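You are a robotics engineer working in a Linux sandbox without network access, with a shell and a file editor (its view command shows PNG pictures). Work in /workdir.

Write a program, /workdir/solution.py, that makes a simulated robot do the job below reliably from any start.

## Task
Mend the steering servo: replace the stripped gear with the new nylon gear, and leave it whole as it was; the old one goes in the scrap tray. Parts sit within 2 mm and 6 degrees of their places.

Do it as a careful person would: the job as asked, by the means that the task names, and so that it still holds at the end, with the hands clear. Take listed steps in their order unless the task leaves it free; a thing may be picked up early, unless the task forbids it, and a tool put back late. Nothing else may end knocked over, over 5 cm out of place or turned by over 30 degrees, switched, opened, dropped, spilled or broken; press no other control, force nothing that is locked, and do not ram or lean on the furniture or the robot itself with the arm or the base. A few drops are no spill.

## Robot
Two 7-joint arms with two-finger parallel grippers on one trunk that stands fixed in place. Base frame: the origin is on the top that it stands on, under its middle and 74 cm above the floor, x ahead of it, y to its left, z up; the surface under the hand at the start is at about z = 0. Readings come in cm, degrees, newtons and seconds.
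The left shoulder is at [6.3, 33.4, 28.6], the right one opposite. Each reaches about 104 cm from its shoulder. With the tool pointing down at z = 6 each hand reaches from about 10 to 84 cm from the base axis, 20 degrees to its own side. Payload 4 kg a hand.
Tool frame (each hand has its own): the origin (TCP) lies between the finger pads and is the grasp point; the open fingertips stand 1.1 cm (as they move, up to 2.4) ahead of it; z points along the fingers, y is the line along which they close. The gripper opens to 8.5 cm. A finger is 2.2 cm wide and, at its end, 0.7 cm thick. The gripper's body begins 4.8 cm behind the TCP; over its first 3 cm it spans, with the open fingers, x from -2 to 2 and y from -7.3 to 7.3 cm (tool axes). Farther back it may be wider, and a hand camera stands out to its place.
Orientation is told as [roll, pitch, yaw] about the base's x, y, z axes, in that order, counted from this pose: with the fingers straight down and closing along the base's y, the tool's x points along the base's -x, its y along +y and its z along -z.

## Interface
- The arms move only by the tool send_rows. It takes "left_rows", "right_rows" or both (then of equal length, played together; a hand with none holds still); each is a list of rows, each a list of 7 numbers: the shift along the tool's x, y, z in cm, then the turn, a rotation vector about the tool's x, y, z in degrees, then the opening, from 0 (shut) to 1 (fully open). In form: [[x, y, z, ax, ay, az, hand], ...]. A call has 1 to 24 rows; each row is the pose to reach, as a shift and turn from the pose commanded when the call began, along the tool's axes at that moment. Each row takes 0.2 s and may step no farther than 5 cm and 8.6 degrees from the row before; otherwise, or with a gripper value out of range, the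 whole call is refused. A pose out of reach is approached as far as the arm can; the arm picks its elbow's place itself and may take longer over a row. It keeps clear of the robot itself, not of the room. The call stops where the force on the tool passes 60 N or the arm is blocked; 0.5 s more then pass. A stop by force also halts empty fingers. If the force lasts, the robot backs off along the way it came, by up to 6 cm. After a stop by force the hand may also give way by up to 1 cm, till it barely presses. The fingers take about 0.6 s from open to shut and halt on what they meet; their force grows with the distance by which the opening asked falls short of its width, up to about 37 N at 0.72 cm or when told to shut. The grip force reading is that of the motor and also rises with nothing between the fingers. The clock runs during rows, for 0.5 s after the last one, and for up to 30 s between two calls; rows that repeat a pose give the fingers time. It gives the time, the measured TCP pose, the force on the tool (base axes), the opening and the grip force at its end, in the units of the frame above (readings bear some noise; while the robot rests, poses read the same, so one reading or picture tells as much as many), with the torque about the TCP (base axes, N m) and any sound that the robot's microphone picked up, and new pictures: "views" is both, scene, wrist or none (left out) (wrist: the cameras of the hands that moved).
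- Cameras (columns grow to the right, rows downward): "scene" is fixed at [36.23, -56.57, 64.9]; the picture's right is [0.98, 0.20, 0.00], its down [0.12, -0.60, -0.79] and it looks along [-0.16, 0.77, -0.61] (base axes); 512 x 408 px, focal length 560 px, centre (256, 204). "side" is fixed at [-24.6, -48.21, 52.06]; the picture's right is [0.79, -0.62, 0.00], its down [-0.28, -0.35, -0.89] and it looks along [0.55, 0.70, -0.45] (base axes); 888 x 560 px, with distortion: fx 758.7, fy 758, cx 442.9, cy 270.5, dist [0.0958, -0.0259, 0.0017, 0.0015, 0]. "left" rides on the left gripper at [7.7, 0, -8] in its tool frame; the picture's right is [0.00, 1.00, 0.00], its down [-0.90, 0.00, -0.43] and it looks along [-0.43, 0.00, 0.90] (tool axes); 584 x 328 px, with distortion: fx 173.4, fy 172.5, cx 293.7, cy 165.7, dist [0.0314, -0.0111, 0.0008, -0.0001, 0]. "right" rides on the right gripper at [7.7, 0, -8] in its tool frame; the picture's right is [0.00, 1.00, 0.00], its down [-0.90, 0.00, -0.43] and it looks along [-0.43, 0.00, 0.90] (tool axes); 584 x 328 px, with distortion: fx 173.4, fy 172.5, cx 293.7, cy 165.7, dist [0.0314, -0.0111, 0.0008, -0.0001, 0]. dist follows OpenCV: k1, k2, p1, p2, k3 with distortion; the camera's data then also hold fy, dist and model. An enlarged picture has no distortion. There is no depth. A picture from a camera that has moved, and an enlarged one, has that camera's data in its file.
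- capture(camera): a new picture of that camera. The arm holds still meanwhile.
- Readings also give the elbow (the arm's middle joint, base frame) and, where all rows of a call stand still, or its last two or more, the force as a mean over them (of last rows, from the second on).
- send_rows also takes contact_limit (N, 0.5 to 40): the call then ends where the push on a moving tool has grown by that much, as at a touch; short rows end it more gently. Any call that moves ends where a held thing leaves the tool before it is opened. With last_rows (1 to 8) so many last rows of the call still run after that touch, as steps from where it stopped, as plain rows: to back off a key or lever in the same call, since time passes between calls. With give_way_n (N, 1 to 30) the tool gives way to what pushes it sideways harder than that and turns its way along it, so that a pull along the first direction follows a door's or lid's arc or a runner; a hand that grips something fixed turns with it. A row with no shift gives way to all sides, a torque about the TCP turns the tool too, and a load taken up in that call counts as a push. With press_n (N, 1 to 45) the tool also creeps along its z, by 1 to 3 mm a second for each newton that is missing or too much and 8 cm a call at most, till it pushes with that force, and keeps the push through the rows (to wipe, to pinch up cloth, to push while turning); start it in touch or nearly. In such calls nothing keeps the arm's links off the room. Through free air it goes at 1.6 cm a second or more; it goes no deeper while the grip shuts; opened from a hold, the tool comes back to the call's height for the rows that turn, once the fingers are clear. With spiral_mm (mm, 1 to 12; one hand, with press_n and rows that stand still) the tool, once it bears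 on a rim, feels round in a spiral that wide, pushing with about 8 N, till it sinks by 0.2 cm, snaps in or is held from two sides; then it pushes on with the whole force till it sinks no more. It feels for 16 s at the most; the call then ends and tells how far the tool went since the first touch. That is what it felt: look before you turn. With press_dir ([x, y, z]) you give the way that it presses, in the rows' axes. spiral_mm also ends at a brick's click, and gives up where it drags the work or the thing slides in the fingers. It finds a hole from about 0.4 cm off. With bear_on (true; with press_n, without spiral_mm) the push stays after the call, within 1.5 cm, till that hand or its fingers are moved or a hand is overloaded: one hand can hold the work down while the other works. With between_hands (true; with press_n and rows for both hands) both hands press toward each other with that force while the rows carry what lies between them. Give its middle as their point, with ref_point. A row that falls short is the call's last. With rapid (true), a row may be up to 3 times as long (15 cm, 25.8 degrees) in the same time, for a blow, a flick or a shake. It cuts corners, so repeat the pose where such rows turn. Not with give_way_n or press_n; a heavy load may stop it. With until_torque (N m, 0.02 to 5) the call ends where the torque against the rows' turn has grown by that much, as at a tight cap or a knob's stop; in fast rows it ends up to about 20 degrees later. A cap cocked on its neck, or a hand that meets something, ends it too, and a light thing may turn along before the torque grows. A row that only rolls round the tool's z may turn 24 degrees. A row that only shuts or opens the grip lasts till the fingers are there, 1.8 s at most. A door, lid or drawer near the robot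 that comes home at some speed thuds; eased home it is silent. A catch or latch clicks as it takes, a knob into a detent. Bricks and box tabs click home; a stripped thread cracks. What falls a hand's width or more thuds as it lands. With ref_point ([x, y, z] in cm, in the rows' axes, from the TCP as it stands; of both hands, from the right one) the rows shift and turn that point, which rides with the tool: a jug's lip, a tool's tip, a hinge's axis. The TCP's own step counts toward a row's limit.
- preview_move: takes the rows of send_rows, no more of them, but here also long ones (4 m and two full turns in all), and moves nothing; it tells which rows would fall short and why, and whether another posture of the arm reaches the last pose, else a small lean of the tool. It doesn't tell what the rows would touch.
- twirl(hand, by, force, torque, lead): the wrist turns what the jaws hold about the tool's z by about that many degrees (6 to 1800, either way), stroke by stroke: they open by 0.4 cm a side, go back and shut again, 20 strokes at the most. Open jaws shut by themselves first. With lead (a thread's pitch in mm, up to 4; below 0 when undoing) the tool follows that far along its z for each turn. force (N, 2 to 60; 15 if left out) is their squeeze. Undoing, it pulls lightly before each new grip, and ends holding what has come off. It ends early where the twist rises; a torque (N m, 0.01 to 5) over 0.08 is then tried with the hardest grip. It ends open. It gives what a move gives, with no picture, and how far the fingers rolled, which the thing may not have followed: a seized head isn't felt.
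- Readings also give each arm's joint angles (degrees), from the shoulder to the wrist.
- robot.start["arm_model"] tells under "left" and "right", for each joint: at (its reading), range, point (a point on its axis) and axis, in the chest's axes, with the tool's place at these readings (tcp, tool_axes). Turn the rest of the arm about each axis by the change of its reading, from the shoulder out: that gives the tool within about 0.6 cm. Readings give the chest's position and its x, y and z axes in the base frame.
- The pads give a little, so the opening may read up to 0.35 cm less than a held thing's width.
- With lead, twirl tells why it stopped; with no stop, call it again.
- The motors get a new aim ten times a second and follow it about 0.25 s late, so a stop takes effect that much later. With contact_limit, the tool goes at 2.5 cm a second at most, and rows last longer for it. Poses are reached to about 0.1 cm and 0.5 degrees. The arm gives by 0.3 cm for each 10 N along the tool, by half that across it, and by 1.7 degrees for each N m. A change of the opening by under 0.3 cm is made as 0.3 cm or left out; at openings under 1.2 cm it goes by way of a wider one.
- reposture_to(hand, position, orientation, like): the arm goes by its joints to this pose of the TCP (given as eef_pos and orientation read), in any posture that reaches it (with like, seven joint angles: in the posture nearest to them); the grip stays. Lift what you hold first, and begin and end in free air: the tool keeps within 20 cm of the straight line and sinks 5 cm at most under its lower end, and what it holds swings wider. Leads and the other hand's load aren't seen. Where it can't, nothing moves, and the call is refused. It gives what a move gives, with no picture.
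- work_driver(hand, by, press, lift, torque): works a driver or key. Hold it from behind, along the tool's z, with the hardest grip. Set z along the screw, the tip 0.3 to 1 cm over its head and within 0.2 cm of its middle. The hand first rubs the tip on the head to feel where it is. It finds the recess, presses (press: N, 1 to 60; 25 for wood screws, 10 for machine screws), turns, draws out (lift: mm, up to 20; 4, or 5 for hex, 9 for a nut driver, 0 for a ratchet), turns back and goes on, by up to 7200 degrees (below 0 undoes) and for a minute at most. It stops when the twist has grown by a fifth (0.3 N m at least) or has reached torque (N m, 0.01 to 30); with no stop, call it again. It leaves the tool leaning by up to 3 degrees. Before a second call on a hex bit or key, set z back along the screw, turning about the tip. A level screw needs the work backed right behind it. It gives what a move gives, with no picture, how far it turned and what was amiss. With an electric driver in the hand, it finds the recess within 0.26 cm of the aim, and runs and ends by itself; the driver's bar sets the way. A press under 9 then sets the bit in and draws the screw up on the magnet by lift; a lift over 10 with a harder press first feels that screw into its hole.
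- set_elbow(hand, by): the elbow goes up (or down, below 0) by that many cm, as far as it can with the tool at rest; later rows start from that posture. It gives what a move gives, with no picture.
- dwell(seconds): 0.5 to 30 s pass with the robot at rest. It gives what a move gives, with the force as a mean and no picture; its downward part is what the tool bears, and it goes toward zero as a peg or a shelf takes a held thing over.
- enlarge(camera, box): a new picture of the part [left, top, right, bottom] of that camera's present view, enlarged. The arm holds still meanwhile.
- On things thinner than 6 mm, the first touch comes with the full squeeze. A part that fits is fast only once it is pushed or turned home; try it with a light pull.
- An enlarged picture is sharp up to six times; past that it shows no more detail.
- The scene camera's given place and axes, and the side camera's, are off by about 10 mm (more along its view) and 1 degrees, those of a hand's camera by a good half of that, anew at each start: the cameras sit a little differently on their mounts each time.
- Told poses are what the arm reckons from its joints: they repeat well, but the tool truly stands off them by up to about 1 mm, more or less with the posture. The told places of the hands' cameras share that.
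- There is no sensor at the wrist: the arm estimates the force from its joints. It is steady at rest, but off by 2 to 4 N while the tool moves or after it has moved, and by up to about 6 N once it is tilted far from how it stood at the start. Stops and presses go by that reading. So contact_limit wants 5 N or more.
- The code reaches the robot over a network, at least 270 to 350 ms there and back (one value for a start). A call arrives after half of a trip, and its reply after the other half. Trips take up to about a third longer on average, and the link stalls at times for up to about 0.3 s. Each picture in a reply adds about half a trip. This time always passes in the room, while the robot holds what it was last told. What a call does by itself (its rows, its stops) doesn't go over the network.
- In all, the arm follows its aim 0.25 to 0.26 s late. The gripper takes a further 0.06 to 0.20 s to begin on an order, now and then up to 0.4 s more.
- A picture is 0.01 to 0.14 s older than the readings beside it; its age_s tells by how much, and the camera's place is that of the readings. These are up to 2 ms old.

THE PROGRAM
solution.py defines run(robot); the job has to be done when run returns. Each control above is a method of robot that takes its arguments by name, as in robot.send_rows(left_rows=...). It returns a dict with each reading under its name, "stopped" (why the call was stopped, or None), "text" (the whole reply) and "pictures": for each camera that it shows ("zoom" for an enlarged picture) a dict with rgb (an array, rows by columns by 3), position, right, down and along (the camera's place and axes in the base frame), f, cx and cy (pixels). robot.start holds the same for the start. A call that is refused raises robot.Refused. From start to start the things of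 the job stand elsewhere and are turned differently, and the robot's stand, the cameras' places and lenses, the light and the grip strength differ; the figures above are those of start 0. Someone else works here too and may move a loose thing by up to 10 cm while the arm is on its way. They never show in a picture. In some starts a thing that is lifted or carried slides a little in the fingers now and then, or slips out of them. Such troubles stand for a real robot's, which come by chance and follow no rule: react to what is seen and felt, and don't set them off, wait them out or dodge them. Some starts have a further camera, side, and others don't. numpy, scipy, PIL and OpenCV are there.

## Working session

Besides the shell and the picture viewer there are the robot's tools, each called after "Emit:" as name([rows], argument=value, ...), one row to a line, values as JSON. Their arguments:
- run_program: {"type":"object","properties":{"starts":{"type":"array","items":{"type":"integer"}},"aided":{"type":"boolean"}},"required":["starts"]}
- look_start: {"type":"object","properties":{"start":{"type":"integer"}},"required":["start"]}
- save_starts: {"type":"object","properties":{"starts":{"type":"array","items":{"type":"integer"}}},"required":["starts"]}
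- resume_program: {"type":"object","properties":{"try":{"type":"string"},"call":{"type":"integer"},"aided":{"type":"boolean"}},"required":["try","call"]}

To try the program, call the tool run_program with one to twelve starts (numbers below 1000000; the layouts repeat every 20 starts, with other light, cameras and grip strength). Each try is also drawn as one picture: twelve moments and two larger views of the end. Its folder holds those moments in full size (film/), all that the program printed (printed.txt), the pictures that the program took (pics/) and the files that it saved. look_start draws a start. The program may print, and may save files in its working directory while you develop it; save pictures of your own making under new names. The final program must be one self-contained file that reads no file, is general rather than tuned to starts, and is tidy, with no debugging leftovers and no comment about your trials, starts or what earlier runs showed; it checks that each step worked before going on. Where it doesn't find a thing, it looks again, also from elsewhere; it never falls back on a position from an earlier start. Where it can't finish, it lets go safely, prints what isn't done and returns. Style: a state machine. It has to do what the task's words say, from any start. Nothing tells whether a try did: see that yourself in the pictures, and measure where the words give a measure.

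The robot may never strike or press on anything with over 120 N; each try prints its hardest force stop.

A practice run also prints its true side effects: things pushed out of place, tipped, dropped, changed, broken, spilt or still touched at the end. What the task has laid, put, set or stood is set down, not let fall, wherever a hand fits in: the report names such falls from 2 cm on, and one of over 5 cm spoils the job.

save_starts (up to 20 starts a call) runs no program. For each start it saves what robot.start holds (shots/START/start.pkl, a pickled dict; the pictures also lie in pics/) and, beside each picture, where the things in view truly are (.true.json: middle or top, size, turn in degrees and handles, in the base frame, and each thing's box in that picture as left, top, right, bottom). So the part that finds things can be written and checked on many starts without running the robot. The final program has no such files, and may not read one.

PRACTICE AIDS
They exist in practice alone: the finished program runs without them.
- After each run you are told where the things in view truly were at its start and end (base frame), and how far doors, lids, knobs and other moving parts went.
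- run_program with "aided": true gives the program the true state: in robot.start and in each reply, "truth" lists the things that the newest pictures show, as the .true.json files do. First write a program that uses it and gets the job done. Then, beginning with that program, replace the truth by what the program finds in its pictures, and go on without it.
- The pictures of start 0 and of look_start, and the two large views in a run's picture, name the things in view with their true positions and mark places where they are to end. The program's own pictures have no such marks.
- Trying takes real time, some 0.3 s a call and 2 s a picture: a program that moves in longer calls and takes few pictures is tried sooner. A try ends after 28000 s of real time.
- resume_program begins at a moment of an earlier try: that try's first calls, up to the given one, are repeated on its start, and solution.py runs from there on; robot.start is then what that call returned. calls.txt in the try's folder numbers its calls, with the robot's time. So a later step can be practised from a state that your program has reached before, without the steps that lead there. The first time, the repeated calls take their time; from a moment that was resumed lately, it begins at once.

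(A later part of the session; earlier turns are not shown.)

Emit:
run_program(starts=[141,142,149,150,153,154,155,130], aided=true)

```text
start 141: the program ran to its end; ended at 417 s after 273 calls; force stops 0; side effects: none; picture: runs/036_start141/film.png
truly, at the start (base frame, cm): steering servo middle [35.2, 24.0, 4.2], turned -164.0 degrees; nylon gear middle [20.5, 1.9, 1.9], turned 172.0 degrees; gear cover middle [35.4, 24.0, 6.5], turned -164.0 degrees; blue servo horn middle [33.6, 23.5, 8.5], turned -164.0 degrees; scrap tray top [7.1, 8.2, 1.5], turned -55.0 degrees; leaflet middle [44.6, 1.8, 13.3], turned -137.0 degrees; repair board middle [26.2, 16.6, 1.4], turned -132.0 degrees; teal club t-shirt middle [62.4, 51.0, 4.3], its own corners (two of the hem, then the upper outer ends) [[70.8, 60.3, 0.9], [62.2, 48.4, 0.2], [61.9, 65.3, 0.3], [72.7, 52.3, 0.1]], the middle of its top edge [51.2, 43.8, 1.1], 13% lying open; scrap tray middle [7.1, 8.2, 2.4], turned -55.0 degrees
truly, at the end (base frame, cm): steering servo middle [35.2, 24.0, 4.2], turned -164.0 degrees; nylon gear middle [35.2, 24.0, 6.3], turned 166.0 degrees; gear cover middle [35.4, 24.1, 6.5], turned -164.0 degrees; blue servo horn middle [33.6, 23.6, 8.5], turned -164.0 degrees; stripped gear middle [7.2, 8.1, 2.3], turned -140.0 degrees; scrap tray top [7.1, 8.2, 1.5], turned -55.0 degrees; repair board middle [26.2, 16.6, 1.4], turned -132.0 degrees; leaflet middle [44.6, 1.8, 13.3], turned -137.0 degrees; scrap tray middle [7.1, 8.2, 2.4], turned -55.0 degrees; teal club t-shirt middle [62.4, 51.0, 4.3], its own corners (two of the hem, then the upper outer ends) [[70.8, 60.3, 0.9], [62.2, 48.4, 0.2], [61.9, 65.3, 0.3], [72.7, 52.3, 0.1]], the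 middle of its top edge [51.2, 43.8, 1.1], 13% lying open
truly, parts that move: green card mailer right inner wall turns from 90 (shut) to 0 (open) degrees: 0 at the start, 0 to 0 on the way, 0 at the end; green card mailer right outer wall turns from 90 (shut) to 0 (open) degrees: -0 at the start, -0 to -0 on the way, -0 at the end; green card mailer right front ear turns from 90 (shut) to 0 (open) degrees: -0 at the start, -0 to -0 on the way, -0 at the end; green card mailer front wall turns from 90 (shut) to 0 (open) degrees: 0 at the start, 0 to 0 on the way, 0 at the end
DROP ('gear cover', None)
CARRY: the gear cover left the fingers
The servo is mended.

start 142: the program ran to its end; ended at 1251 s after 630 calls; force stops 0; side effects: none; picture: runs/036_start142/film.png
truly, at the start (base frame, cm): steering servo middle [39.9, 14.8, 4.2], turned -132.0 degrees; nylon gear middle [30.4, 4.8, 1.9], turned 139.0 degrees; gear cover middle [40.0, 14.9, 6.5], turned -132.0 degrees; blue servo horn middle [38.7, 13.5, 8.5], turned -132.0 degrees; scrap tray top [23.0, -3.4, 1.5], turned -162.0 degrees; leaflet middle [49.5, -11.4, 13.3], turned -137.0 degrees; scrap tray middle [23.0, -3.4, 2.4], turned -162.0 degrees; repair board middle [36.0, 10.3, 1.4], turned -129.0 degrees; teal club t-shirt middle [69.5, 43.9, 4.3], its own corners (two of the hem, then the upper outer ends) [[77.9, 53.2, 0.9], [69.2, 41.3, 0.2], [69.0, 58.2, 0.3], [79.7, 45.3, 0.1]], the middle of its top edge [58.3, 36.7, 1.1], 13% lying open
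truly, at the end (base frame, cm): steering servo middle [39.9, 14.8, 4.2], turned -132.0 degrees; nylon gear middle [39.8, 14.8, 6.3], turned 168.0 degrees; output gear middle [38.7, 13.6, 7.1], turned -132.0 degrees; gear cover middle [40.0, 15.0, 6.5], turned -132.0 degrees; blue servo horn middle [47.5, 24.7, 2.0], turned -156.0 degrees; scrap tray top [23.0, -3.4, 1.5], turned -162.0 degrees; repair board middle [36.0, 10.3, 1.4], turned -129.0 degrees; teal club t-shirt middle [69.5, 43.9, 4.3], its own corners (two of the hem, then the upper outer ends) [[77.9, 53.2, 0.9], [69.2, 41.3, 0.2], [69.0, 58.2, 0.3], [79.7, 45.3, 0.1]], the middle of its top edge [58.3, 36.7, 1.1], 13% lying open; leaflet middle [49.5, -11.4, 13.3], turned -137.0 degrees; scrap tray middle [23.0, -3.4, 2.4], turned -162.0 degrees
DROP ('servo horn', 'servo')
CARRY: the servo horn left the fingers
ALIGN: the servo horn slid in the fingers
CHOOSE: too many attempts
Not done: the servo horn is not in the servo

start 149: the program ran to its end; ended at 510 s after 336 calls; force stops 0; side effects: none; picture: runs/036_start149/film.png
truly, at the start (base frame, cm): steering servo middle [30.5, 13.6, 4.2], turned -126.0 degrees; nylon gear middle [20.1, -9.3, 1.9], turned 2.0 degrees; gear cover middle [30.6, 13.7, 6.5], turned -126.0 degrees; blue servo horn middle [29.5, 12.2, 8.5], turned -126.0 degrees; scrap tray top [13.6, 1.6, 1.1], turned 114.0 degrees; leaflet middle [53.6, 7.2, 13.3], turned -89.0 degrees; repair board middle [27.3, 6.5, 1.4], turned -100.0 degrees; teal club t-shirt middle [28.1, 60.2, 4.3], its own corners (two of the hem, then the upper outer ends) [[27.4, 72.7, 0.9], [29.7, 58.2, 0.2], [17.6, 69.9, 0.3], [34.4, 68.4, 0.1]], the middle of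 its top edge [25.3, 47.2, 1.1], 13% lying open; scrap tray middle [13.5, 1.6, 2.0], turned 114.0 degrees
truly, at the end (base frame, cm): steering servo middle [30.5, 13.6, 4.2], turned -126.0 degrees; nylon gear middle [30.5, 13.6, 6.3], turned 24.0 degrees; gear cover middle [30.6, 13.8, 6.5], turned -126.0 degrees; blue servo horn middle [29.5, 12.3, 8.5], turned 144.0 degrees; stripped gear middle [11.9, 2.6, 1.6], turned -173.0 degrees; scrap tray top [13.7, 3.1, 1.1], turned 104.0 degrees; repair board middle [27.3, 6.6, 1.4], turned -100.0 degrees; leaflet middle [53.6, 7.2, 13.3], turned -89.0 degrees; scrap tray middle [13.6, 3.1, 1.9], turned 104.0 degrees; teal club t-shirt middle [28.1, 60.2, 4.3], its own corners (two of the hem, then the upper outer ends) [[27.4, 72.7, 0.9], [29.7, 58.2, 0.2], [17.6, 69.9, 0.3], [34.4, 68.4, 0.1]], the middle of its top edge [25.3, 47.2, 1.1], 13% lying open
DROP ('servo horn', None)
CARRY: the servo horn left the fingers
The servo is mended.

start 150: the program ran to its end; ended at 635 s after 350 calls; force stops 0; side effects: none; picture: runs/036_start150/film.png
truly, at the start (base frame, cm): steering servo middle [40.3, 17.1, 4.2], turned -137.0 degrees; nylon gear middle [16.8, -2.7, 1.9], turned -78.0 degrees; gear cover middle [40.5, 17.2, 6.5], turned -137.0 degrees; blue servo horn middle [39.1, 15.9, 8.5], turned -137.0 degrees; scrap tray top [35.8, -0.1, 1.5], turned -34.0 degrees; leaflet middle [49.4, -10.7, 13.3], turned -134.0 degrees; scrap tray middle [35.8, -0.1, 2.4], turned -34.0 degrees; repair board middle [34.8, 7.8, 1.4], turned -134.0 degrees; teal club t-shirt middle [69.5, 43.9, 4.3], its own corners (two of the hem, then the upper outer ends) [[77.9, 53.2, 0.9], [69.2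, 41.3, 0.2], [69.0, 58.2, 0.3], [79.7, 45.3, 0.1]], the middle of its top edge [58.3, 36.7, 1.1], 13% lying open
truly, at the end (base frame, cm): steering servo middle [40.4, 17.0, 4.2], turned -137.0 degrees; nylon gear middle [40.3, 17.0, 6.3], turned -111.0 degrees; gear cover middle [40.5, 17.2, 6.5], turned -137.0 degrees; blue servo horn middle [39.1, 15.9, 8.5], turned -137.0 degrees; stripped gear middle [35.7, -0.2, 2.3], turned -120.0 degrees; scrap tray top [35.8, -0.1, 1.5], turned -34.0 degrees; repair board middle [34.8, 7.8, 1.4], turned -134.0 degrees; scrap tray middle [35.8, -0.1, 2.4], turned -34.0 degrees; leaflet middle [49.4, -10.7, 13.3], turned -134.0 degrees
DROP ('output gear', 'peg')
CARRY: the output gear left the fingers
GRASP: the fingers met something on their way to the output gear
APPROACH: the right hand did not get where it was sent
The servo is mended.

start 153: the program ran to its end; ended at 526 s after 330 calls; force stops 0; side effects: none; picture: runs/036_start153/film.png
truly, at the start (base frame, cm): steering servo middle [26.6, 8.5, 4.2], turned -85.0 degrees; nylon gear middle [15.6, -5.9, 0.8], turned -14.0 degrees; gear cover middle [26.6, 8.7, 6.5], turned -85.0 degrees; blue servo horn middle [26.8, 6.8, 8.5], turned -85.0 degrees; scrap tray top [17.1, -15.9, 1.2], turned -116.0 degrees; leaflet middle [51.8, -2.0, 13.3], turned -89.0 degrees; teal club t-shirt middle [28.1, 50.2, 4.3], its own corners (two of the hem, then the upper outer ends) [[27.4, 62.7, 0.9], [29.7, 48.2, 0.2], [17.6, 59.9, 0.3], [34.4, 58.4, 0.1]], the middle of its top edge [25.3, 37.2, 1.1], 13% lying open; repair board middle [25.8, -1.9, 1.4], turned -80.0 degrees; scrap tray middle [17.0, -15.9, 2.1], turned -116.0 degrees
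truly, at the end (base frame, cm): steering servo middle [26.7, 8.5, 4.2], turned -85.0 degrees; nylon gear middle [26.7, 8.5, 6.3], turned 64.0 degrees; gear cover middle [26.7, 8.7, 6.5], turned -85.0 degrees; blue servo horn middle [26.8, 6.8, 8.5], turned -85.0 degrees; stripped gear middle [13.4, -16.9, 1.6], turned -154.0 degrees; scrap tray top [15.5, -17.4, 1.1], turned -104.0 degrees; repair board middle [25.8, -1.8, 1.4], turned -80.0 degrees; leaflet middle [51.8, -2.0, 13.3], turned -89.0 degrees; scrap tray middle [15.4, -17.4, 1.9], turned -104.0 degrees; teal club t-shirt middle [28.1, 50.2, 4.3], its own corners (two of the hem, then the upper outer ends) [[27.4, 62.7, 0.9], [29.7, 48.2, 0.2], [17.6, 59.9, 0.3], [34.4, 58.4, 0.1]], the middle of its top edge [25.3, 37.2, 1.1], 13% lying open
DROP ('stripped gear', 'scrap tray')
CARRY: the stripped gear left the fingers
The servo is mended.

start 154: the program ran to its end; ended at 577 s after 337 calls; force stops 0; side effects: none; picture: runs/036_start154/film.png
truly, at the start (base frame, cm): steering servo middle [29.3, 2.9, 4.2], turned -129.0 degrees; nylon gear middle [11.8, 3.9, 0.8], turned 175.0 degrees; gear cover middle [29.4, 3.0, 6.5], turned -129.0 degrees; blue servo horn middle [28.2, 1.6, 8.5], turned -129.0 degrees; scrap tray top [24.4, -11.9, 1.5], turned -52.0 degrees; leaflet middle [46.1, -13.6, 13.3], turned -135.0 degrees; scrap tray middle [24.4, -11.9, 2.4], turned -52.0 degrees; teal club t-shirt middle [62.4, 36.8, 4.3], its own corners (two of the hem, then the upper outer ends) [[70.8, 46.1, 0.9], [62.2, 34.3, 0.2], [61.9, 51.2, 0.3], [72.7, 38.2, 0.1]], the middle of its top edge [51.2, 29.7, 1.1], 13% lying open; repair board middle [28.9, 0.7, 1.4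], turned -137.0 degrees
truly, at the end (base frame, cm): steering servo middle [29.3, 2.9, 4.2], turned -129.0 degrees; nylon gear middle [29.3, 2.9, 6.3], turned 110.0 degrees; gear cover middle [29.4, 3.1, 6.5], turned -129.0 degrees; blue servo horn middle [28.3, 1.6, 8.5], turned -129.0 degrees; stripped gear middle [24.5, -12.1, 2.3], turned -18.0 degrees; scrap tray top [24.5, -12.0, 1.5], turned -52.0 degrees; repair board middle [28.9, 0.8, 1.4], turned -137.0 degrees; leaflet middle [46.1, -13.6, 13.3], turned -135.0 degrees; scrap tray middle [24.5, -12.0, 2.4], turned -52.0 degrees
DROP ('stripped gear', 'scrap tray')
CARRY: the stripped gear left the fingers
GRASP: the fingers met something on their way to the stripped gear
GRASP: the fingers met something on their way to the stripped gear
GRASP: the fingers met something on their way to the stripped gear
The servo is mended.

start 155: the program ran to its end; ended at 967 s after 600 calls; force stops 0; side effects: none; picture: runs/036_start155/film.png
truly, at the start (base frame, cm): steering servo middle [41.0, 11.2, 4.2], turned -129.0 degrees; nylon gear middle [22.3, 12.2, 0.8], turned -149.0 degrees; gear cover middle [41.1, 11.4, 6.5], turned -129.0 degrees; blue servo horn middle [39.9, 9.9, 8.5], turned -129.0 degrees; scrap tray top [29.8, -5.9, 1.5], turned -153.0 degrees; leaflet middle [51.9, -8.2, 13.3], turned -134.0 degrees; scrap tray middle [29.8, -5.9, 2.4], turned -153.0 degrees; repair board middle [35.4, 7.3, 1.4], turned -132.0 degrees; teal club t-shirt middle [69.5, 43.9, 4.3], its own corners (two of the hem, then the upper outer ends) [[77.9, 53.2, 0.9], [69.2, 41.3, 0.2], [69.0, 58.2, 0.3], [79.7, 45.3, 0.1]], the middle of its top edge [58.3, 36.7, 1.1], 13%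 lying open
truly, at the end (base frame, cm): steering servo middle [40.9, 11.2, 4.2], turned -128.0 degrees; nylon gear middle [40.9, 11.2, 6.3], turned 112.0 degrees; gear cover middle [41.0, 11.3, 6.5], turned -128.0 degrees; blue servo horn middle [39.9, 9.8, 8.5], turned -127.0 degrees; stripped gear middle [29.0, -5.2, 2.3], turned -58.0 degrees; scrap tray top [29.5, -5.6, 1.5], turned -151.0 degrees; repair board middle [35.7, 6.9, 1.4], turned -132.0 degrees; leaflet middle [51.9, -8.2, 13.3], turned -134.0 degrees; scrap tray middle [29.5, -5.6, 2.4], turned -151.0 degrees
DROP ('gear cover', None)
CARRY: the gear cover left the fingers
GRASP: the right hand did not get where it was sent
GRASP: the right hand did not get where it was sent
GRASP: the right hand did not get where it was sent
GRASP: the right hand did not get where it was sent
GRASP: the right hand did not get where it was sent
GRASP: the right hand did not get where it was sent
GRASP: the right hand did not get where it was sent
GRASP: the right hand did not get where it was sent
GRASP: the right hand did not get where it was sent
GRASP: the right hand did not get where it was sent
GRASP: the right hand did not get where it was sent
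GRASP: the right hand did not get where it was sent
GRASP: the right hand did not get where it was sent
GRASP: the right hand did not get where it was sent
GRASP: the right hand did not get where it was sent
GRASP: the right hand did not get where it was sent
GRASP: the right hand did not get where it was sent
The servo is mended.

start 130: the program ran to its end; ended at 563 s after 325 calls; force stops 0; side effects: none; picture: runs/036_start130/film.png
truly, at the start (base frame, cm): steering servo middle [40.3, 17.1, 4.2], turned -137.0 degrees; nylon gear middle [16.8, -2.7, 1.9], turned -78.0 degrees; gear cover middle [40.5, 17.2, 6.5], turned -137.0 degrees; blue servo horn middle [39.1, 15.9, 8.5], turned -137.0 degrees; scrap tray top [35.8, -0.1, 1.5], turned -34.0 degrees; leaflet middle [49.4, -10.7, 13.3], turned -134.0 degrees; scrap tray middle [35.8, -0.1, 2.4], turned -34.0 degrees; teal club t-shirt middle [69.5, 43.9, 4.3], its own corners (two of the hem, then the upper outer ends) [[77.9, 53.2, 0.9], [69.2, 41.3, 0.2], [69.0, 58.2, 0.3], [79.7, 45.3, 0.1]], the middle of its top edge [58.3, 36.7, 1.1], 13% lying open; repair board middle [34.8, 7.8, 1.4], turned -134.0 degrees
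truly, at the end (base frame, cm): steering servo middle [40.3, 17.0, 4.2], turned -137.0 degrees; nylon gear middle [40.3, 17.0, 6.3], turned -107.0 degrees; gear cover middle [40.5, 17.2, 6.5], turned -137.0 degrees; blue servo horn middle [39.1, 15.8, 8.5], turned -92.0 degrees; stripped gear middle [35.9, -0.1, 2.3], turned -120.0 degrees; scrap tray top [35.8, -0.1, 1.5], turned -34.0 degrees; repair board middle [34.8, 7.8, 1.4], turned -134.0 degrees; scrap tray middle [35.8, -0.1, 2.4], turned -34.0 degrees; leaflet middle [49.4, -10.7, 13.3], turned -134.0 degrees
DROP ('output gear', 'peg')
CARRY: the output gear left the fingers
The servo is mended.
```

```bash
cd /workdir && cat dev/show.sh; grep -n "DROP" -A70 runs/036_start142/log.txt | cut -c1-260 | head -120
```

```text
#!/bin/bash
# show.sh RUN [from] [to]: compact log
f=/workdir/runs/$1/log.txt; [ -f $f ] || f=/workdir/runs/$1/printed.txt
sed -e 's/"stopped in row \([0-9]*\) (\(.*\) hand): the force on the tool changed.*got"/touch r\1/' -e "s/{'contact_limit': \(.*\)} at/cl\1 at/" -e 's/ ([0-9.]*s)$//' -e 's/^   */ /' $f | awk -v a=${2:-0} -v b=${3:-99999} '{ if ($2 ~ /^[A-Z]+$/ && $1+0==$1) t=$1; if (t>=a && t<=b) print }' | cut -c1-220
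216:DROP ('servo horn', 'servo')
217- 369.9 CARRY right servo horn -> servo
218-CARRY: the servo horn left the fingers
219- 369.9 RECOVER right servo horn -> servo
220-      TRUE steering servo [39.9, 14.8, 4.2] -132.0 0; nylon gear [39.8, 14.8, 6.3] 168.0 0; output gear [38.7, 13.6, 7.1] -132.0 0; gear cover [40.0, 15.0, 6.5] -132.0 0; blue servo horn [38.3, 4.8, 1.8] 125.0 180; stripped gear [23.0, -3.4, 2.3] -80.0 0; 
221- 369.9 SEARCH right servo horn -> servo
222-      L077 n=243 share 0.23 [39.38 12.46  7.38] yaw -159.7 tilt 44.0 (1.4s)
223-      L078 n=47 share 0.77 [38.19  4.74  2.36] yaw -76.3 tilt 179.1 (2.4s)
224-      leaflet [15.99 -0.13]
225- 388.6 PLAN right servo horn -> servo
226-      grasp [36.82  4.55  3.96] yaw -172.9 tilt 56.0 berth [47.09 24.37  2.19] yaw 10.0 tilt 78.0 goal [45.35 25.01  3.18] yaw -20.0 tilt 46.7 lift 0.9 (9.2s)
227- 388.6 APPROACH right servo horn -> None
228-      L079 n=1 share 0.76 [38.09  4.67  2.43] yaw -78.0 tilt 179.4 (1.2s)
229- 409.9 PLAN right servo horn -> servo
230-      grasp [36.71  4.74  3.95] yaw 177.8 tilt 56.0 berth [47.09 24.37  2.19] yaw -20.0 tilt 78.0 goal [45.36 25.    3.23] yaw -20.0 tilt 45.6 lift 0.6 (6.0s)
231- 409.9 APPROACH right servo horn -> None
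232-      L080 n=1 share 0.78 [38.12  4.73  2.46] yaw -128.7 tilt 179.6 (1.2s)
233-      L081 n=1 share 0.75 [38.14  4.73  2.4 ] yaw -96.4 tilt 179.2 (1.3s)
234- 423.2 PLAN right servo horn -> servo
235-      grasp [36.76  4.62  3.96] yaw -174.6 tilt 56.0 berth [47.09 24.37  2.19] yaw 10.0 tilt 78.0 goal [45.37 25.    3.23] yaw -20.0 tilt 45.5 lift 0.6 (7.1s)
236- 423.2 APPROACH right servo horn -> None
237-      L082 n=1 share 0.77 [38.11  4.72  2.46] yaw -57.1 tilt 179.4 (1.2s)
238- 435.7 PLAN right servo horn -> servo
239-      grasp [36.74  4.77  3.95] yaw 178.6 tilt 56.0 berth [47.09 24.37  2.19] yaw 10.0 tilt 78.0 goal [45.36 25.    3.23] yaw -20.0 tilt 45.6 lift 0.6 (6.1s)
240- 435.7 APPROACH right servo horn -> None
241-      L083 n=1 share 0.76 [38.11  4.74  2.48] yaw -91.5 tilt 179.3 (1.1s)
242- 445.6 PLAN right servo horn -> servo
243-      grasp [36.85  4.23  3.95] yaw -158.4 tilt 56.0 berth [47.09 24.37  2.19] yaw 40.0 tilt 78.0 goal [45.38 25.    3.23] yaw -20.0 tilt 45.3 lift 0.6 (6.5s)
244- 445.6 APPROACH right servo horn -> None
245-      L084 n=1 share 0.78 [38.11  4.69  2.4 ] yaw 37.9 tilt 179.4 (1.1s)
246- 456.6 PLAN right servo horn -> servo
247-      grasp [36.78  4.3   3.96] yaw -162.5 tilt 56.0 berth [47.09 24.37  2.19] yaw 40.0 tilt 78.0 goal [45.36 25.    3.23] yaw -20.0 tilt 45.8 lift 0.6 (6.8s)
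248- 456.6 APPROACH right servo horn -> None
249-      L085 n=1 share 0.76 [38.1   4.71  2.47] yaw -16.5 tilt 179.2 (1.1s)
250- 467.1 PLAN right servo horn -> servo
251-      grasp [36.72  4.77  3.96] yaw 178.9 tilt 56.0 berth [47.09 24.37  2.19] yaw 10.0 tilt 78.0 goal [45.36 25.    3.23] yaw -20.0 tilt 45.7 lift 0.6 (6.9s)
252- 467.1 APPROACH right servo horn -> None
253-      L086 n=1 share 0.78 [38.1   4.74  2.45] yaw -94.0 tilt 179.5 (1.1s)
254- 478.2 PLAN right servo horn -> servo
255-      grasp [36.85  4.18  3.94] yaw -156.0 tilt 56.0 berth [47.09 24.37  2.19] yaw 40.0 tilt 78.0 goal [45.37 25.    3.22] yaw -20.0 tilt 45.5 lift 0.6 (5.4s)
256- 478.2 APPROACH right servo horn -> None
257-      L087 n=1 share 0.75 [38.1   4.69  2.47] yaw -34.7 tilt 179.2 (1.1s)
258- 488.2 PLAN right servo horn -> servo
259-      grasp [36.73  4.53  3.96] yaw -172.2 tilt 56.0 berth [47.09 24.37  2.19] yaw 10.0 tilt 78.0 goal [45.36 25.    3.23] yaw -20.0 tilt 45.5 lift 0.6 (7.4s)
260- 488.2 APPROACH right servo horn -> None
261-      L088 n=1 share 0.76 [38.1   4.72  2.46] yaw -90.4 tilt 179.4 (1.1s)
262- 500.0 PLAN right servo horn -> servo
263-      grasp [36.86  4.13  3.95] yaw -154.5 tilt 56.0 berth [47.09 24.37  2.19] yaw 10.0 tilt 78.0 goal [45.37 25.    3.23] yaw -20.0 tilt 45.5 lift 0.6 (6.1s)
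264- 500.0 APPROACH right servo horn -> None
265-      L089 n=1 share 0.73 [38.09  4.69  2.44] yaw -31.6 tilt 179.3 (1.2s)
266- 510.4 PLAN right servo horn -> servo
267-      grasp [36.73  4.42  3.96] yaw -167.8 tilt 56.0 berth [47.09 24.37  2.19] yaw 10.0 tilt 78.0 goal [45.36 25.    3.23] yaw -20.0 tilt 45.6 lift 0.6 (7.6s)
268- 510.4 APPROACH right servo horn -> None
269-      L090 n=1 share 0.76 [38.1   4.71  2.46] yaw -58.8 tilt 179.2 (1.1s)
270- 522.3 PLAN right servo horn -> servo
271-      grasp [36.74  4.55  3.96] yaw -172.2 tilt 56.0 berth [47.09 24.37  2.19] yaw 10.0 tilt 78.0 goal [45.37 25.    3.24] yaw -20.0 tilt 45.4 lift 0.6 (7.4s)
272- 522.3 APPROACH right servo horn -> None
273-      L091 n=1 share 0.75 [38.09  4.73  2.47] yaw -43.5 tilt 179.2 (1.1s)
274- 533.4 PLAN right servo horn -> servo
275-      grasp [36.86  4.13  3.95] yaw -153.8 tilt 56.0 berth [47.09 24.37  2.19] yaw 40.0 tilt 78.0 goal [45.38 25.    3.23] yaw -20.0 tilt 45.2 lift 0.6 (6.8s)
276- 533.4 APPROACH right servo horn -> None
277-      L092 n=1 share 0.72 [38.09  4.69  2.49] yaw -12.3 tilt 179.1 (1.2s)
278-      L093 n=1 share 0.72 [38.12  4.72  2.43] yaw -45.7 tilt 179.2 (1.2s)
279- 547.7 PLAN right servo horn -> servo
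280-      grasp [36.75  4.65  3.95] yaw -176.2 tilt 56.0 berth [47.09 24.37  2.19] yaw 40.0 tilt 78.0 goal [45.37 25.    3.23] yaw -20.0 tilt 45.4 lift 0.6 (6.5s)
281- 547.7 APPROACH right servo horn -> None
282-      L094 n=1 share 0.77 [38.1   4.75  2.46] yaw -60.9 tilt 179.4 (1.1s)
283- 560.1 PLAN right servo horn -> servo
284-      grasp [36.75  4.51  3.95] yaw -169.7 tilt 56.0 berth [47.09 24.37  2.19] yaw 40.0 tilt 78.0 goal [45.37 25.    3.23] yaw -20.0 tilt 45.5 lift 0.6 (6.5s)
285- 560.1 APPROACH right servo horn -> None
286-      L095 n=1 share 0.81 [38.1   4.71  2.49] yaw -68.5 tilt 179.3 (1.2s)
```

```bash
cd /workdir && grep -n "DROP" -A75 runs/036_start155/log.txt | cut -c1-260 | head -100
```

```text
65:DROP ('gear cover', None)
66- 136.1 CARRY right gear cover -> None
67-CARRY: the gear cover left the fingers
68- 136.1 RECOVER right gear cover -> None
69-      TRUE steering servo [40.9, 11.2, 4.2] -129.0 0; nylon gear [22.3, 12.2, 0.8] -149.0 0; output gear [39.8, 9.9, 7.1] -129.0 0; gear cover [26.4, 12.9, 2.6] -92.0 79; blue servo horn [47.8, 21.1, 1.8] -130.0 0; leaflet [51.9, -8.2, 13.3] -134.0 0;
70- 136.1 SEARCH right gear cover -> None
71-      L028 n=360 share 0.21 [25.19  0.38  1.13] yaw 59.0 tilt 1.1 (1.1s)
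72-      L029 n=360 share 0.67 [24.52 12.57  1.58] yaw 90.4 tilt 94.0 (1.1s)
73-      L030 n=360 share 0.51 [ 36.48 -15.53   1.14] yaw 44.3 tilt 31.7 (4.6s)
74-      L031 n=360 share 0.38 [53.16 -3.79  0.11] yaw -131.7 tilt 20.5 (5.6s)
75-      L032 n=360 share 0.76 [25.31 13.02  2.24] yaw 81.8 tilt 73.9 (4.5s)
76-      leaflet [13.13 -0.03]
77- 179.2 PLAN right output gear -> peg
78-      grasp [39.66  9.68  8.57] yaw -129.1 tilt 0.0 berth [25.45  1.59  1.6 ] yaw -120.0 tilt 0.0 goal [25.25  1.24  4.67] yaw -120.0 tilt 0.0 lift 0.0 (0.7s)
79- 179.2 APPROACH right output gear -> peg
80-      L033 n=1 share 0.62 [41.01 11.28  1.1 ] yaw -129.1 tilt 0.0 (0.2s)
81-      L034 n=1 share 0.84 [39.93  9.95  5.54] yaw -125.1 tilt 0.3 (0.2s)
82-         output gear in servo: [ 1.73 -0.01  4.4 ] yaw 3.9 tilt 0.0 
83- 191.4 GRASP right output gear -> peg
84-      send {'contact_limit': 6.0} at [39.7   9.62  8.53] err [ 0.01  0.01 -0.03] F [-2.3 -0.4  1.1] w 3.41 
85- 202.6 CARRY right output gear -> peg
86-      L035 n=1 share 0.86 [25.49  1.56  1.1 ] yaw 13.8 tilt 0.0 (0.1s)
87-      L036 n=1 share 0.71 [25.51  1.58 10.78] yaw -118.5 tilt 0.5 (0.2s)
88-         output gear in hand: [-0.36  0.08 -3.18] yaw 1.1 tilt 0.5 [ 0.24  0.4  -0.  ]
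89- 204.8 ALIGN right output gear -> peg
90-      L037 n=1 share 0.78 [25.48  1.62  3.2 ] yaw -120.0 tilt 0.3 (0.2s)
91-         output gear in hand: [-0.35  0.06 -3.1 ] yaw 1.2 tilt 0.5 [ 0.31  0.35 -0.  ]
92- 210.2 INSERT right output gear -> peg
93-      send {'contact_limit': 6.0} at [25.26  1.32  4.73] err [-0.02  0.01  0.65] F [-1.8 -1.7  4.4] w 2.27 ["stopped in row 18 (right hand): the force on the tool changed by as much as was asked; the commanded pose now lies on the row's line, as far along a
94- 214.5 VERIFY right output gear -> peg
95-      L038 n=1 share 0.79 [25.47  1.57  1.62] yaw -120.1 tilt 0.3 (0.3s)
96-         output gear in hand: [-0.33  0.07 -3.11] yaw 1.1 tilt 0.6 [ 0.59  0.06 -0.  ]
97- 214.5 RELEASE right output gear -> peg
98-      L039 n=1 share 0.88 [25.5   1.59  1.75] yaw -120.0 tilt 0.3 (0.2s)
99-         output gear in peg: [-0.03 -0.    0.5 ] yaw -120.0 tilt 0.0 
100- 220.3 PLAN right stripped gear -> scrap tray
101-      grasp [40.75 10.97  8.11] yaw -129.1 tilt 0.0 berth [29.87 -5.79  1.88] yaw -60.0 tilt 0.0 goal [30.07 -6.13  4.49] yaw -60.0 tilt 0.0 lift 0.0 (1.6s)
102- 220.3 APPROACH right stripped gear -> scrap tray
103-      L040 n=1 share 0.62 [41.01 11.26  1.1 ] yaw -128.9 tilt 0.0 (0.2s)
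104-      L041 n=1 share 0.71 [41.02 11.28  5.48] yaw -115.4 tilt 0.2 (0.2s)
105-         stripped gear in servo: [-0.04 -0.01  4.4 ] yaw 13.6 tilt 0.0 
106- 225.8 PLAN right stripped gear -> scrap tray
107-      grasp [40.78 10.98  8.11] yaw -129.0 tilt 0.0 berth [29.87 -5.79  1.88] yaw -46.4 tilt 0.0 goal [30.07 -6.13  4.49] yaw -60.0 tilt 0.0 lift 0.0 (1.4s)
108- 225.8 APPROACH right stripped gear -> scrap tray
109-      L042 n=1 share 0.67 [41.02 11.27  1.1 ] yaw -129.0 tilt 0.0 (0.2s)
110-      L043 n=1 share 0.69 [41.02 11.28  5.47] yaw -115.3 tilt 0.3 (0.2s)
111-         stripped gear in servo: [-0.03 -0.01  4.4 ] yaw 13.6 tilt 0.0 
112- 230.3 GRASP right stripped gear -> scrap tray
113-      send {'contact_limit': 6.0} at [40.83 11.    8.08] err [ 0.06  0.02 -0.03] F [-1.1  0.3  1.6] w 3.45 
114-      send  at [40.73 11.07  8.13] err [-0.04  0.09  0.02] F [-4.1  2.4  2.1] w 2.27 
115- 241.8 CARRY right stripped gear -> scrap tray
116-      L044 n=60 share 0.79 [29.98 -5.75  1.03] yaw 27.1 tilt 3.2 (0.3s)
117-      L045 n=1 share 0.75 [29.92 -5.8   1.12] yaw 26.6 tilt 0.1 (0.1s)
118-      L046 n=1 share 0.77 [29.95 -5.93 11.24] yaw -46.1 tilt 0.7 (0.2s)
119-         stripped gear in hand: [-0.21  0.07 -2.68] yaw 13.9 tilt 0.6 [ 0.29  0.54 -0.  ]
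120- 244.6 ALIGN right stripped gear -> scrap tray
121-      L047 n=1 share 0.79 [29.9  -5.82  4.93] yaw -46.2 tilt 0.4 (0.2s)
122-         stripped gear in hand: [-0.24  0.06 -2.62] yaw 13.8 tilt 0.7 [ 0.29  0.65 -0.  ]
123- 250.2 LAY right stripped gear -> scrap tray
124-      send {'contact_limit': 6.0} at [29.97 -6.01  4.96] err [-0.01 -0.02 -0.01] F [ 0.6 -0.8  0.9] w 2.27 
125-      send {'contact_limit': 6.0} at [30.04 -5.97  4.15] err [0.06 0.02 1.58] F [-0.8  0.2  1.2] w 2.27 ["stopped in row 10 (right hand): the force on the tool changed by as much as was asked; the commanded pose now lies on the row's line, as far along as 
126- 256.5 RELEASE right stripped gear -> scrap tray
127-      L048 n=60 share 0.82 [29.97 -5.76  1.06] yaw 27.0 tilt 3.1 (0.3s)
128-      L049 n=1 share 0.81 [29.91 -5.8   1.13] yaw 26.5 tilt 0.2 (0.1s)
129-      L050 n=1 share 0.73 [29.94 -5.8   1.51] yaw -46.3 tilt 0.4 (0.2s)
130-         stripped gear in scrap tray: [ 0.03 -0.01  0.39] yaw -72.8 tilt 0.3 
131- 261.3 PLAN right nylon gear -> servo
132-      grasp [22.7  12.01  2.61] yaw -29.3 tilt 0.0 berth [41.02 11.27  5.5 ] yaw -85.4 tilt 0.0 goal [40.77 10.96  8.11] yaw -129.0 tilt 0.0 lift 0.0 (1.0s)
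133- 261.3 APPROACH right nylon gear -> servo
134-      L051 n=1 share 0.93 [22.38 12.25  0.06] yaw 14.4 tilt 0.3 (0.2s)
135-      L052 n=1 share 0.95 [22.37 12.23 -0.02] yaw 14.3 tilt 0.3 (0.2s)
136- 269.5 GRASP right nylon gear -> servo
137-      send  at [22.65 12.64  5.89] err [-0.06  0.61  0.78] F [-2.4  5.9 11.6] w 3.64 
138-      send  at [22.59 11.74  4.73] err [-0.12 -0.29 -0.38] F [-3.3  4.5  6.5] w 3.83 
139-GRASP: the right hand did not get where it was sent
140- 273.3 RECOVER right nylon gear -> servo
```

```bash
cd /workdir && dev/show.sh 036_start155 269 800 | grep -v "^ L0\|^ L1\|TRUE" | cut -c1-200 | head -150
```

```text
 269.5 GRASP right nylon gear -> servo
 send  at [22.65 12.64  5.89] err [-0.06  0.61  0.78] F [-2.4  5.9 11.6] w 3.64 
 send  at [22.59 11.74  4.73] err [-0.12 -0.29 -0.38] F [-3.3  4.5  6.5] w 3.83 
GRASP: the right hand did not get where it was sent
 273.3 RECOVER right nylon gear -> servo
 282.5 PLAN right nylon gear -> servo
 grasp [22.71 12.03  2.61] yaw -29.4 tilt 0.0 berth [41.02 11.27  5.5 ] yaw -85.4 tilt 0.0 goal [40.77 10.96  8.11] yaw -129.0 tilt 0.0 lift 0.0
 282.5 APPROACH right nylon gear -> servo
 289.2 GRASP right nylon gear -> servo
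 send  at [22.85 12.59  5.96] err [0.13 0.56 0.85] F [-0.2  3.1 13.1] w 3.6 
 send  at [22.36 11.89  4.74] err [-0.36 -0.14 -0.37] F [-5.4  6.1  7.8] w 3.8 
GRASP: the right hand did not get where it was sent
 292.7 RECOVER right nylon gear -> servo
 301.3 PLAN right nylon gear -> servo
 grasp [22.72 12.03  2.61] yaw -29.4 tilt 0.0 berth [41.02 11.27  5.5 ] yaw -85.4 tilt 0.0 goal [40.77 10.96  8.11] yaw -129.0 tilt 0.0 lift 0.0
 301.3 APPROACH right nylon gear -> servo
 308.0 GRASP right nylon gear -> servo
 send  at [22.7  12.59  5.94] err [-0.01  0.58  0.83] F [-0.5  3.8 11.8] w 3.68 
 send  at [22.51 11.8   4.73] err [-0.2  -0.21 -0.38] F [-3.7  5.2  7.5] w 3.87 
GRASP: the right hand did not get where it was sent
 312.1 RECOVER right nylon gear -> servo
 320.8 PLAN right nylon gear -> servo
 grasp [22.71 12.01  2.61] yaw -29.4 tilt 0.0 berth [41.02 11.27  5.5 ] yaw -85.4 tilt 0.0 goal [40.77 10.96  8.11] yaw -129.0 tilt 0.0 lift 0.0
 320.8 APPROACH right nylon gear -> servo
 327.6 GRASP right nylon gear -> servo
 send  at [22.98 12.63  5.96] err [0.27 0.6  0.85] F [ 0.6  5.1 13.7] w 3.68 
 send  at [22.24 11.83  4.66] err [-0.47 -0.2  -0.45] F [-4.1  4.6  6.8] w 3.8 
GRASP: the right hand did not get where it was sent
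 331.6 RECOVER right nylon gear -> servo
 340.9 PLAN right nylon gear -> servo
 grasp [22.71 12.03  2.61] yaw -29.4 tilt 0.0 berth [41.02 11.27  5.5 ] yaw -85.4 tilt 0.0 goal [40.77 10.96  8.11] yaw -129.0 tilt 0.0 lift 0.0
 340.9 APPROACH right nylon gear -> servo
 347.9 GRASP right nylon gear -> servo
 send  at [23.14 12.51  5.97] err [0.4  0.49 0.86] F [ 1.7  3.8 14.4] w 3.68 
 send  at [22.17 11.83  4.68] err [-0.57 -0.19 -0.43] F [-5.   5.4  7.1] w 3.83 
GRASP: the right hand did not get where it was sent
 351.9 RECOVER right nylon gear -> servo
 361.3 PLAN right nylon gear -> servo
 grasp [22.74 12.02  2.61] yaw -29.4 tilt 0.0 berth [41.02 11.27  5.5 ] yaw -85.4 tilt 0.0 goal [40.77 10.96  8.11] yaw -129.0 tilt 0.0 lift 0.0
 361.3 APPROACH right nylon gear -> servo
 368.2 GRASP right nylon gear -> servo
 send  at [23.1  12.51  6.  ] err [0.38 0.49 0.89] F [ 0.9  1.6 14.4] w 3.6 
 send  at [22.25 11.87  4.7 ] err [-0.47 -0.15 -0.41] F [-3.2  4.   7.9] w 3.87 
GRASP: the right hand did not get where it was sent
 372.2 RECOVER right nylon gear -> servo
 381.0 PLAN right nylon gear -> servo
 grasp [22.72 12.02  2.61] yaw -29.4 tilt 0.0 berth [41.02 11.27  5.5 ] yaw -85.4 tilt 0.0 goal [40.77 10.96  8.11] yaw -129.0 tilt 0.0 lift 0.0
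 381.0 APPROACH right nylon gear -> servo
 387.5 GRASP right nylon gear -> servo
 send  at [22.96 12.51  6.03] err [0.25 0.48 0.92] F [ 0.4  4.9 13.8] w 3.6 
 send  at [22.35 11.9   4.58] err [-0.36 -0.13 -0.53] F [-3.9  5.2  6.7] w 3.87 
GRASP: the right hand did not get where it was sent
 391.6 RECOVER right nylon gear -> servo
 400.4 PLAN right nylon gear -> servo
 grasp [22.71 12.03  2.61] yaw -29.3 tilt 0.0 berth [41.02 11.27  5.5 ] yaw -85.4 tilt 0.0 goal [40.77 10.96  8.11] yaw -129.0 tilt 0.0 lift 0.0
 400.4 APPROACH right nylon gear -> servo
 407.4 GRASP right nylon gear -> servo
 send  at [22.84 12.4   5.94] err [0.3  0.5  0.83] F [ 0.8  2.2 14.2] w 3.6 
 send  at [22.13 11.77  4.69] err [-0.41 -0.13 -0.42] F [-1.4  5.6  7.3] w 3.87 
GRASP: the right hand did not get where it was sent
 411.4 RECOVER right nylon gear -> servo
 420.2 PLAN right nylon gear -> servo
 grasp [22.54 11.9   2.61] yaw -29.7 tilt 0.0 berth [41.02 11.27  5.5 ] yaw -85.4 tilt 0.0 goal [40.77 10.96  8.11] yaw -129.0 tilt 0.0 lift 0.0
 420.2 APPROACH right nylon gear -> servo
 426.6 GRASP right nylon gear -> servo
 send  at [22.73 12.26  5.93] err [0.39 0.49 0.82] F [ 1.6  2.8 13.5] w 3.6 
 send  at [21.85 11.68  4.71] err [-0.49 -0.09 -0.4 ] F [-2.   3.3  6.9] w 3.8 
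GRASP: the right hand did not get where it was sent
 430.6 RECOVER right nylon gear -> servo
 439.5 PLAN right nylon gear -> servo
 grasp [22.34 11.77  2.61] yaw -30.8 tilt 0.0 berth [41.02 11.27  5.5 ] yaw -85.4 tilt 0.0 goal [40.77 10.96  8.11] yaw -129.0 tilt 0.0 lift 0.0
 439.5 APPROACH right nylon gear -> servo
 446.1 GRASP right nylon gear -> servo
 send  at [22.55 12.06  5.94] err [0.35 0.49 0.83] F [ 1.4  2.3 13.7] w 3.6 
 send  at [21.74 11.43  4.74] err [-0.46 -0.14 -0.37] F [-3.3  4.7  7.9] w 3.87 
GRASP: the right hand did not get where it was sent
 450.2 RECOVER right nylon gear -> servo
 458.9 PLAN right nylon gear -> servo
 grasp [22.2  11.57  2.61] yaw -32.4 tilt 0.0 berth [41.02 11.27  5.5 ] yaw -85.4 tilt 0.0 goal [40.77 10.96  8.11] yaw -129.0 tilt 0.0 lift 0.0
 458.9 APPROACH right nylon gear -> servo
 465.4 GRASP right nylon gear -> servo
 send  at [22.38 11.77  5.99] err [0.35 0.43 0.88] F [ 3.6  2.1 13.8] w 3.56 
 send  at [21.51 11.33  4.67] err [-0.52 -0.01 -0.44] F [-2.3  4.4  7.8] w 3.83 
GRASP: the right hand did not get where it was sent
 469.5 RECOVER right nylon gear -> servo
 478.2 PLAN right nylon gear -> servo
 grasp [22.03 11.34  2.61] yaw -32.2 tilt 0.0 berth [41.02 11.27  5.5 ] yaw -85.4 tilt 0.0 goal [40.77 10.96  8.11] yaw -129.0 tilt 0.0 lift 0.0
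 478.2 APPROACH right nylon gear -> servo
 484.8 GRASP right nylon gear -> servo
 send  at [22.24 11.54  5.94] err [0.31 0.47 0.83] F [ 0.8  2.9 12.8] w 3.64 
 send  at [21.55 10.99  4.7 ] err [-0.38 -0.08 -0.41] F [-3.9  4.7  7.8] w 3.8 
GRASP: the right hand did not get where it was sent
 488.9 RECOVER right nylon gear -> servo
 497.6 PLAN right nylon gear -> servo
 grasp [21.93 11.07  2.61] yaw -31.3 tilt 0.0 berth [41.02 11.27  5.5 ] yaw -85.4 tilt 0.0 goal [40.77 10.96  8.11] yaw -129.0 tilt 0.0 lift 0.0
 497.6 APPROACH right nylon gear -> servo
 504.1 GRASP right nylon gear -> servo
 send  at [22.25 11.35  5.92] err [0.36 0.51 0.81] F [ 2.5  3.2 12.4] w 3.6 
 send  at [21.45 10.73  4.77] err [-0.44 -0.11 -0.34] F [-3.   4.3  7.5] w 3.87 
GRASP: the right hand did not get where it was sent
 508.1 RECOVER right nylon gear -> servo
 516.9 PLAN right nylon gear -> servo
 grasp [21.89 10.84  2.61] yaw -30.7 tilt 0.0 berth [41.02 11.27  5.5 ] yaw -85.4 tilt 0.0 goal [40.77 10.96  8.11] yaw -129.0 tilt 0.0 lift 0.0
 516.9 APPROACH right nylon gear -> servo
 523.7 GRASP right nylon gear -> servo
 send  at [22.08 10.98  5.97] err [0.33 0.42 0.86] F [ 1.2  1.4 15.3] w 3.56 
 send  at [21.21 10.47  4.61] err [-0.54 -0.09 -0.5 ] F [-2.4  2.8  7.2] w 3.83 
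GRASP: the right hand did not get where it was sent
 527.7 RECOVER right nylon gear -> servo
 537.0 PLAN right nylon gear -> servo
 grasp [21.75 10.56  2.61] yaw -29.9 tilt 0.0 berth [41.02 11.27  5.5 ] yaw -85.4 tilt 0.0 goal [40.77 10.96  8.11] yaw -129.0 tilt 0.0 lift 0.0
 537.0 APPROACH right nylon gear -> servo
 543.6 GRASP right nylon gear -> servo
 send  at [22.1  10.8   5.93] err [0.39 0.46 0.82] F [ 1.1  3.  14.6] w 3.68 
 send  at [21.15 10.18  4.67] err [-0.56 -0.16 -0.44] F [-3.8  4.2  7.3] w 3.8 
GRASP: the right hand did not get where it was sent
 547.6 RECOVER right nylon gear -> servo
 556.6 PLAN right nylon gear -> servo
 grasp [21.71 10.34  2.61] yaw -29.7 tilt 0.0 berth [41.02 11.27  5.5 ] yaw -85.4 tilt 0.0 goal [40.77 10.96  8.11] yaw -129.0 tilt 0.0 lift 0.0
 556.6 APPROACH right nylon gear -> servo
 563.0 GRASP right nylon gear -> servo
 send  at [21.7  10.65  5.94] err [0.07 0.63 0.83] F [-4.1  3.8 14.6] w 3.64 
 send  at [21.38  9.7   4.6 ] err [-0.25 -0.32 -0.51] F [-5.   4.2  7.8] w 3.83 
GRASP: the right hand did not get where it was sent
 567.1 RECOVER right nylon gear -> servo
 576.2 PLAN right nylon gear -> servo
 grasp [21.63 10.02  2.61] yaw -30.7 tilt 0.0 berth [41.02 11.27  5.5 ] yaw -85.4 tilt 0.0 goal [40.77 10.96  8.11] yaw -129.0 tilt 0.0 lift 0.0
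 576.2 APPROACH right nylon gear -> servo
 582.8 GRASP right nylon gear -> servo
 send  at [21.58 10.3   5.92] err [0.08 0.49 0.81] F [-2.7  3.7 14.8] w 3.52 
 send  at [21.2   9.44  4.61] err [-0.3  -0.37 -0.5 ] F [-6.7  3.1  6. ] w 3.8 
GRASP: the right hand did not get where it was sent
 586.6 RECOVER right nylon gear -> servo
 594.9 PLAN right nylon gear -> servo
 grasp [21.15 10.01  2.61] yaw -30.3 tilt 0.0 berth [41.02 11.27  5.5 ] yaw -85.4 tilt 0.0 goal [41.02 11.27  8.11] yaw -129.0 tilt 0.0 lift 0.0
 594.9 APPROACH right nylon gear -> servo
 601.4 GRASP right nylon gear -> servo
 send cl6.0 at [21.1  10.09  2.71] err [-0.05  0.09  0.11] F [-1.9  1.8  2.5] w 3.45 
 send  at [21.15 10.15  2.78] err [0.   0.15 0.18] F [-2.1  2.   4.3] w 2.27 
 612.8 CARRY right nylon gear -> servo
 nylon gear in hand: [ 0.03  0.01 -2.84] yaw 43.6 tilt 0.6 [-0.5   0.24  0.  ]
 616.4 ALIGN right nylon gear -> servo
 nylon gear in hand: [-0.01  0.05 -2.84] yaw 43.5 tilt 0.6 [-0.5   0.26  0.  ]
 621.2 INSERT right nylon gear -> servo
 send cl6.0 at [40.86 11.26  8.27] err [-0.03 -0.01  0.52] F [-0.5  1.1  1.7] w 2.27 [touch r5]
 627.9 VERIFY right nylon gear -> servo
 nylon gear in hand: [-0.02  0.06 -2.82] yaw 43.6 tilt 0.3 [-0.31  0.06  0.  ]
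 627.9 RELEASE right nylon gear -> servo
 nylon gear in servo: [-0.02 -0.    4.4 ] yaw 43.6 tilt 0.0 
 633.2 PLAN right output gear -> servo
```

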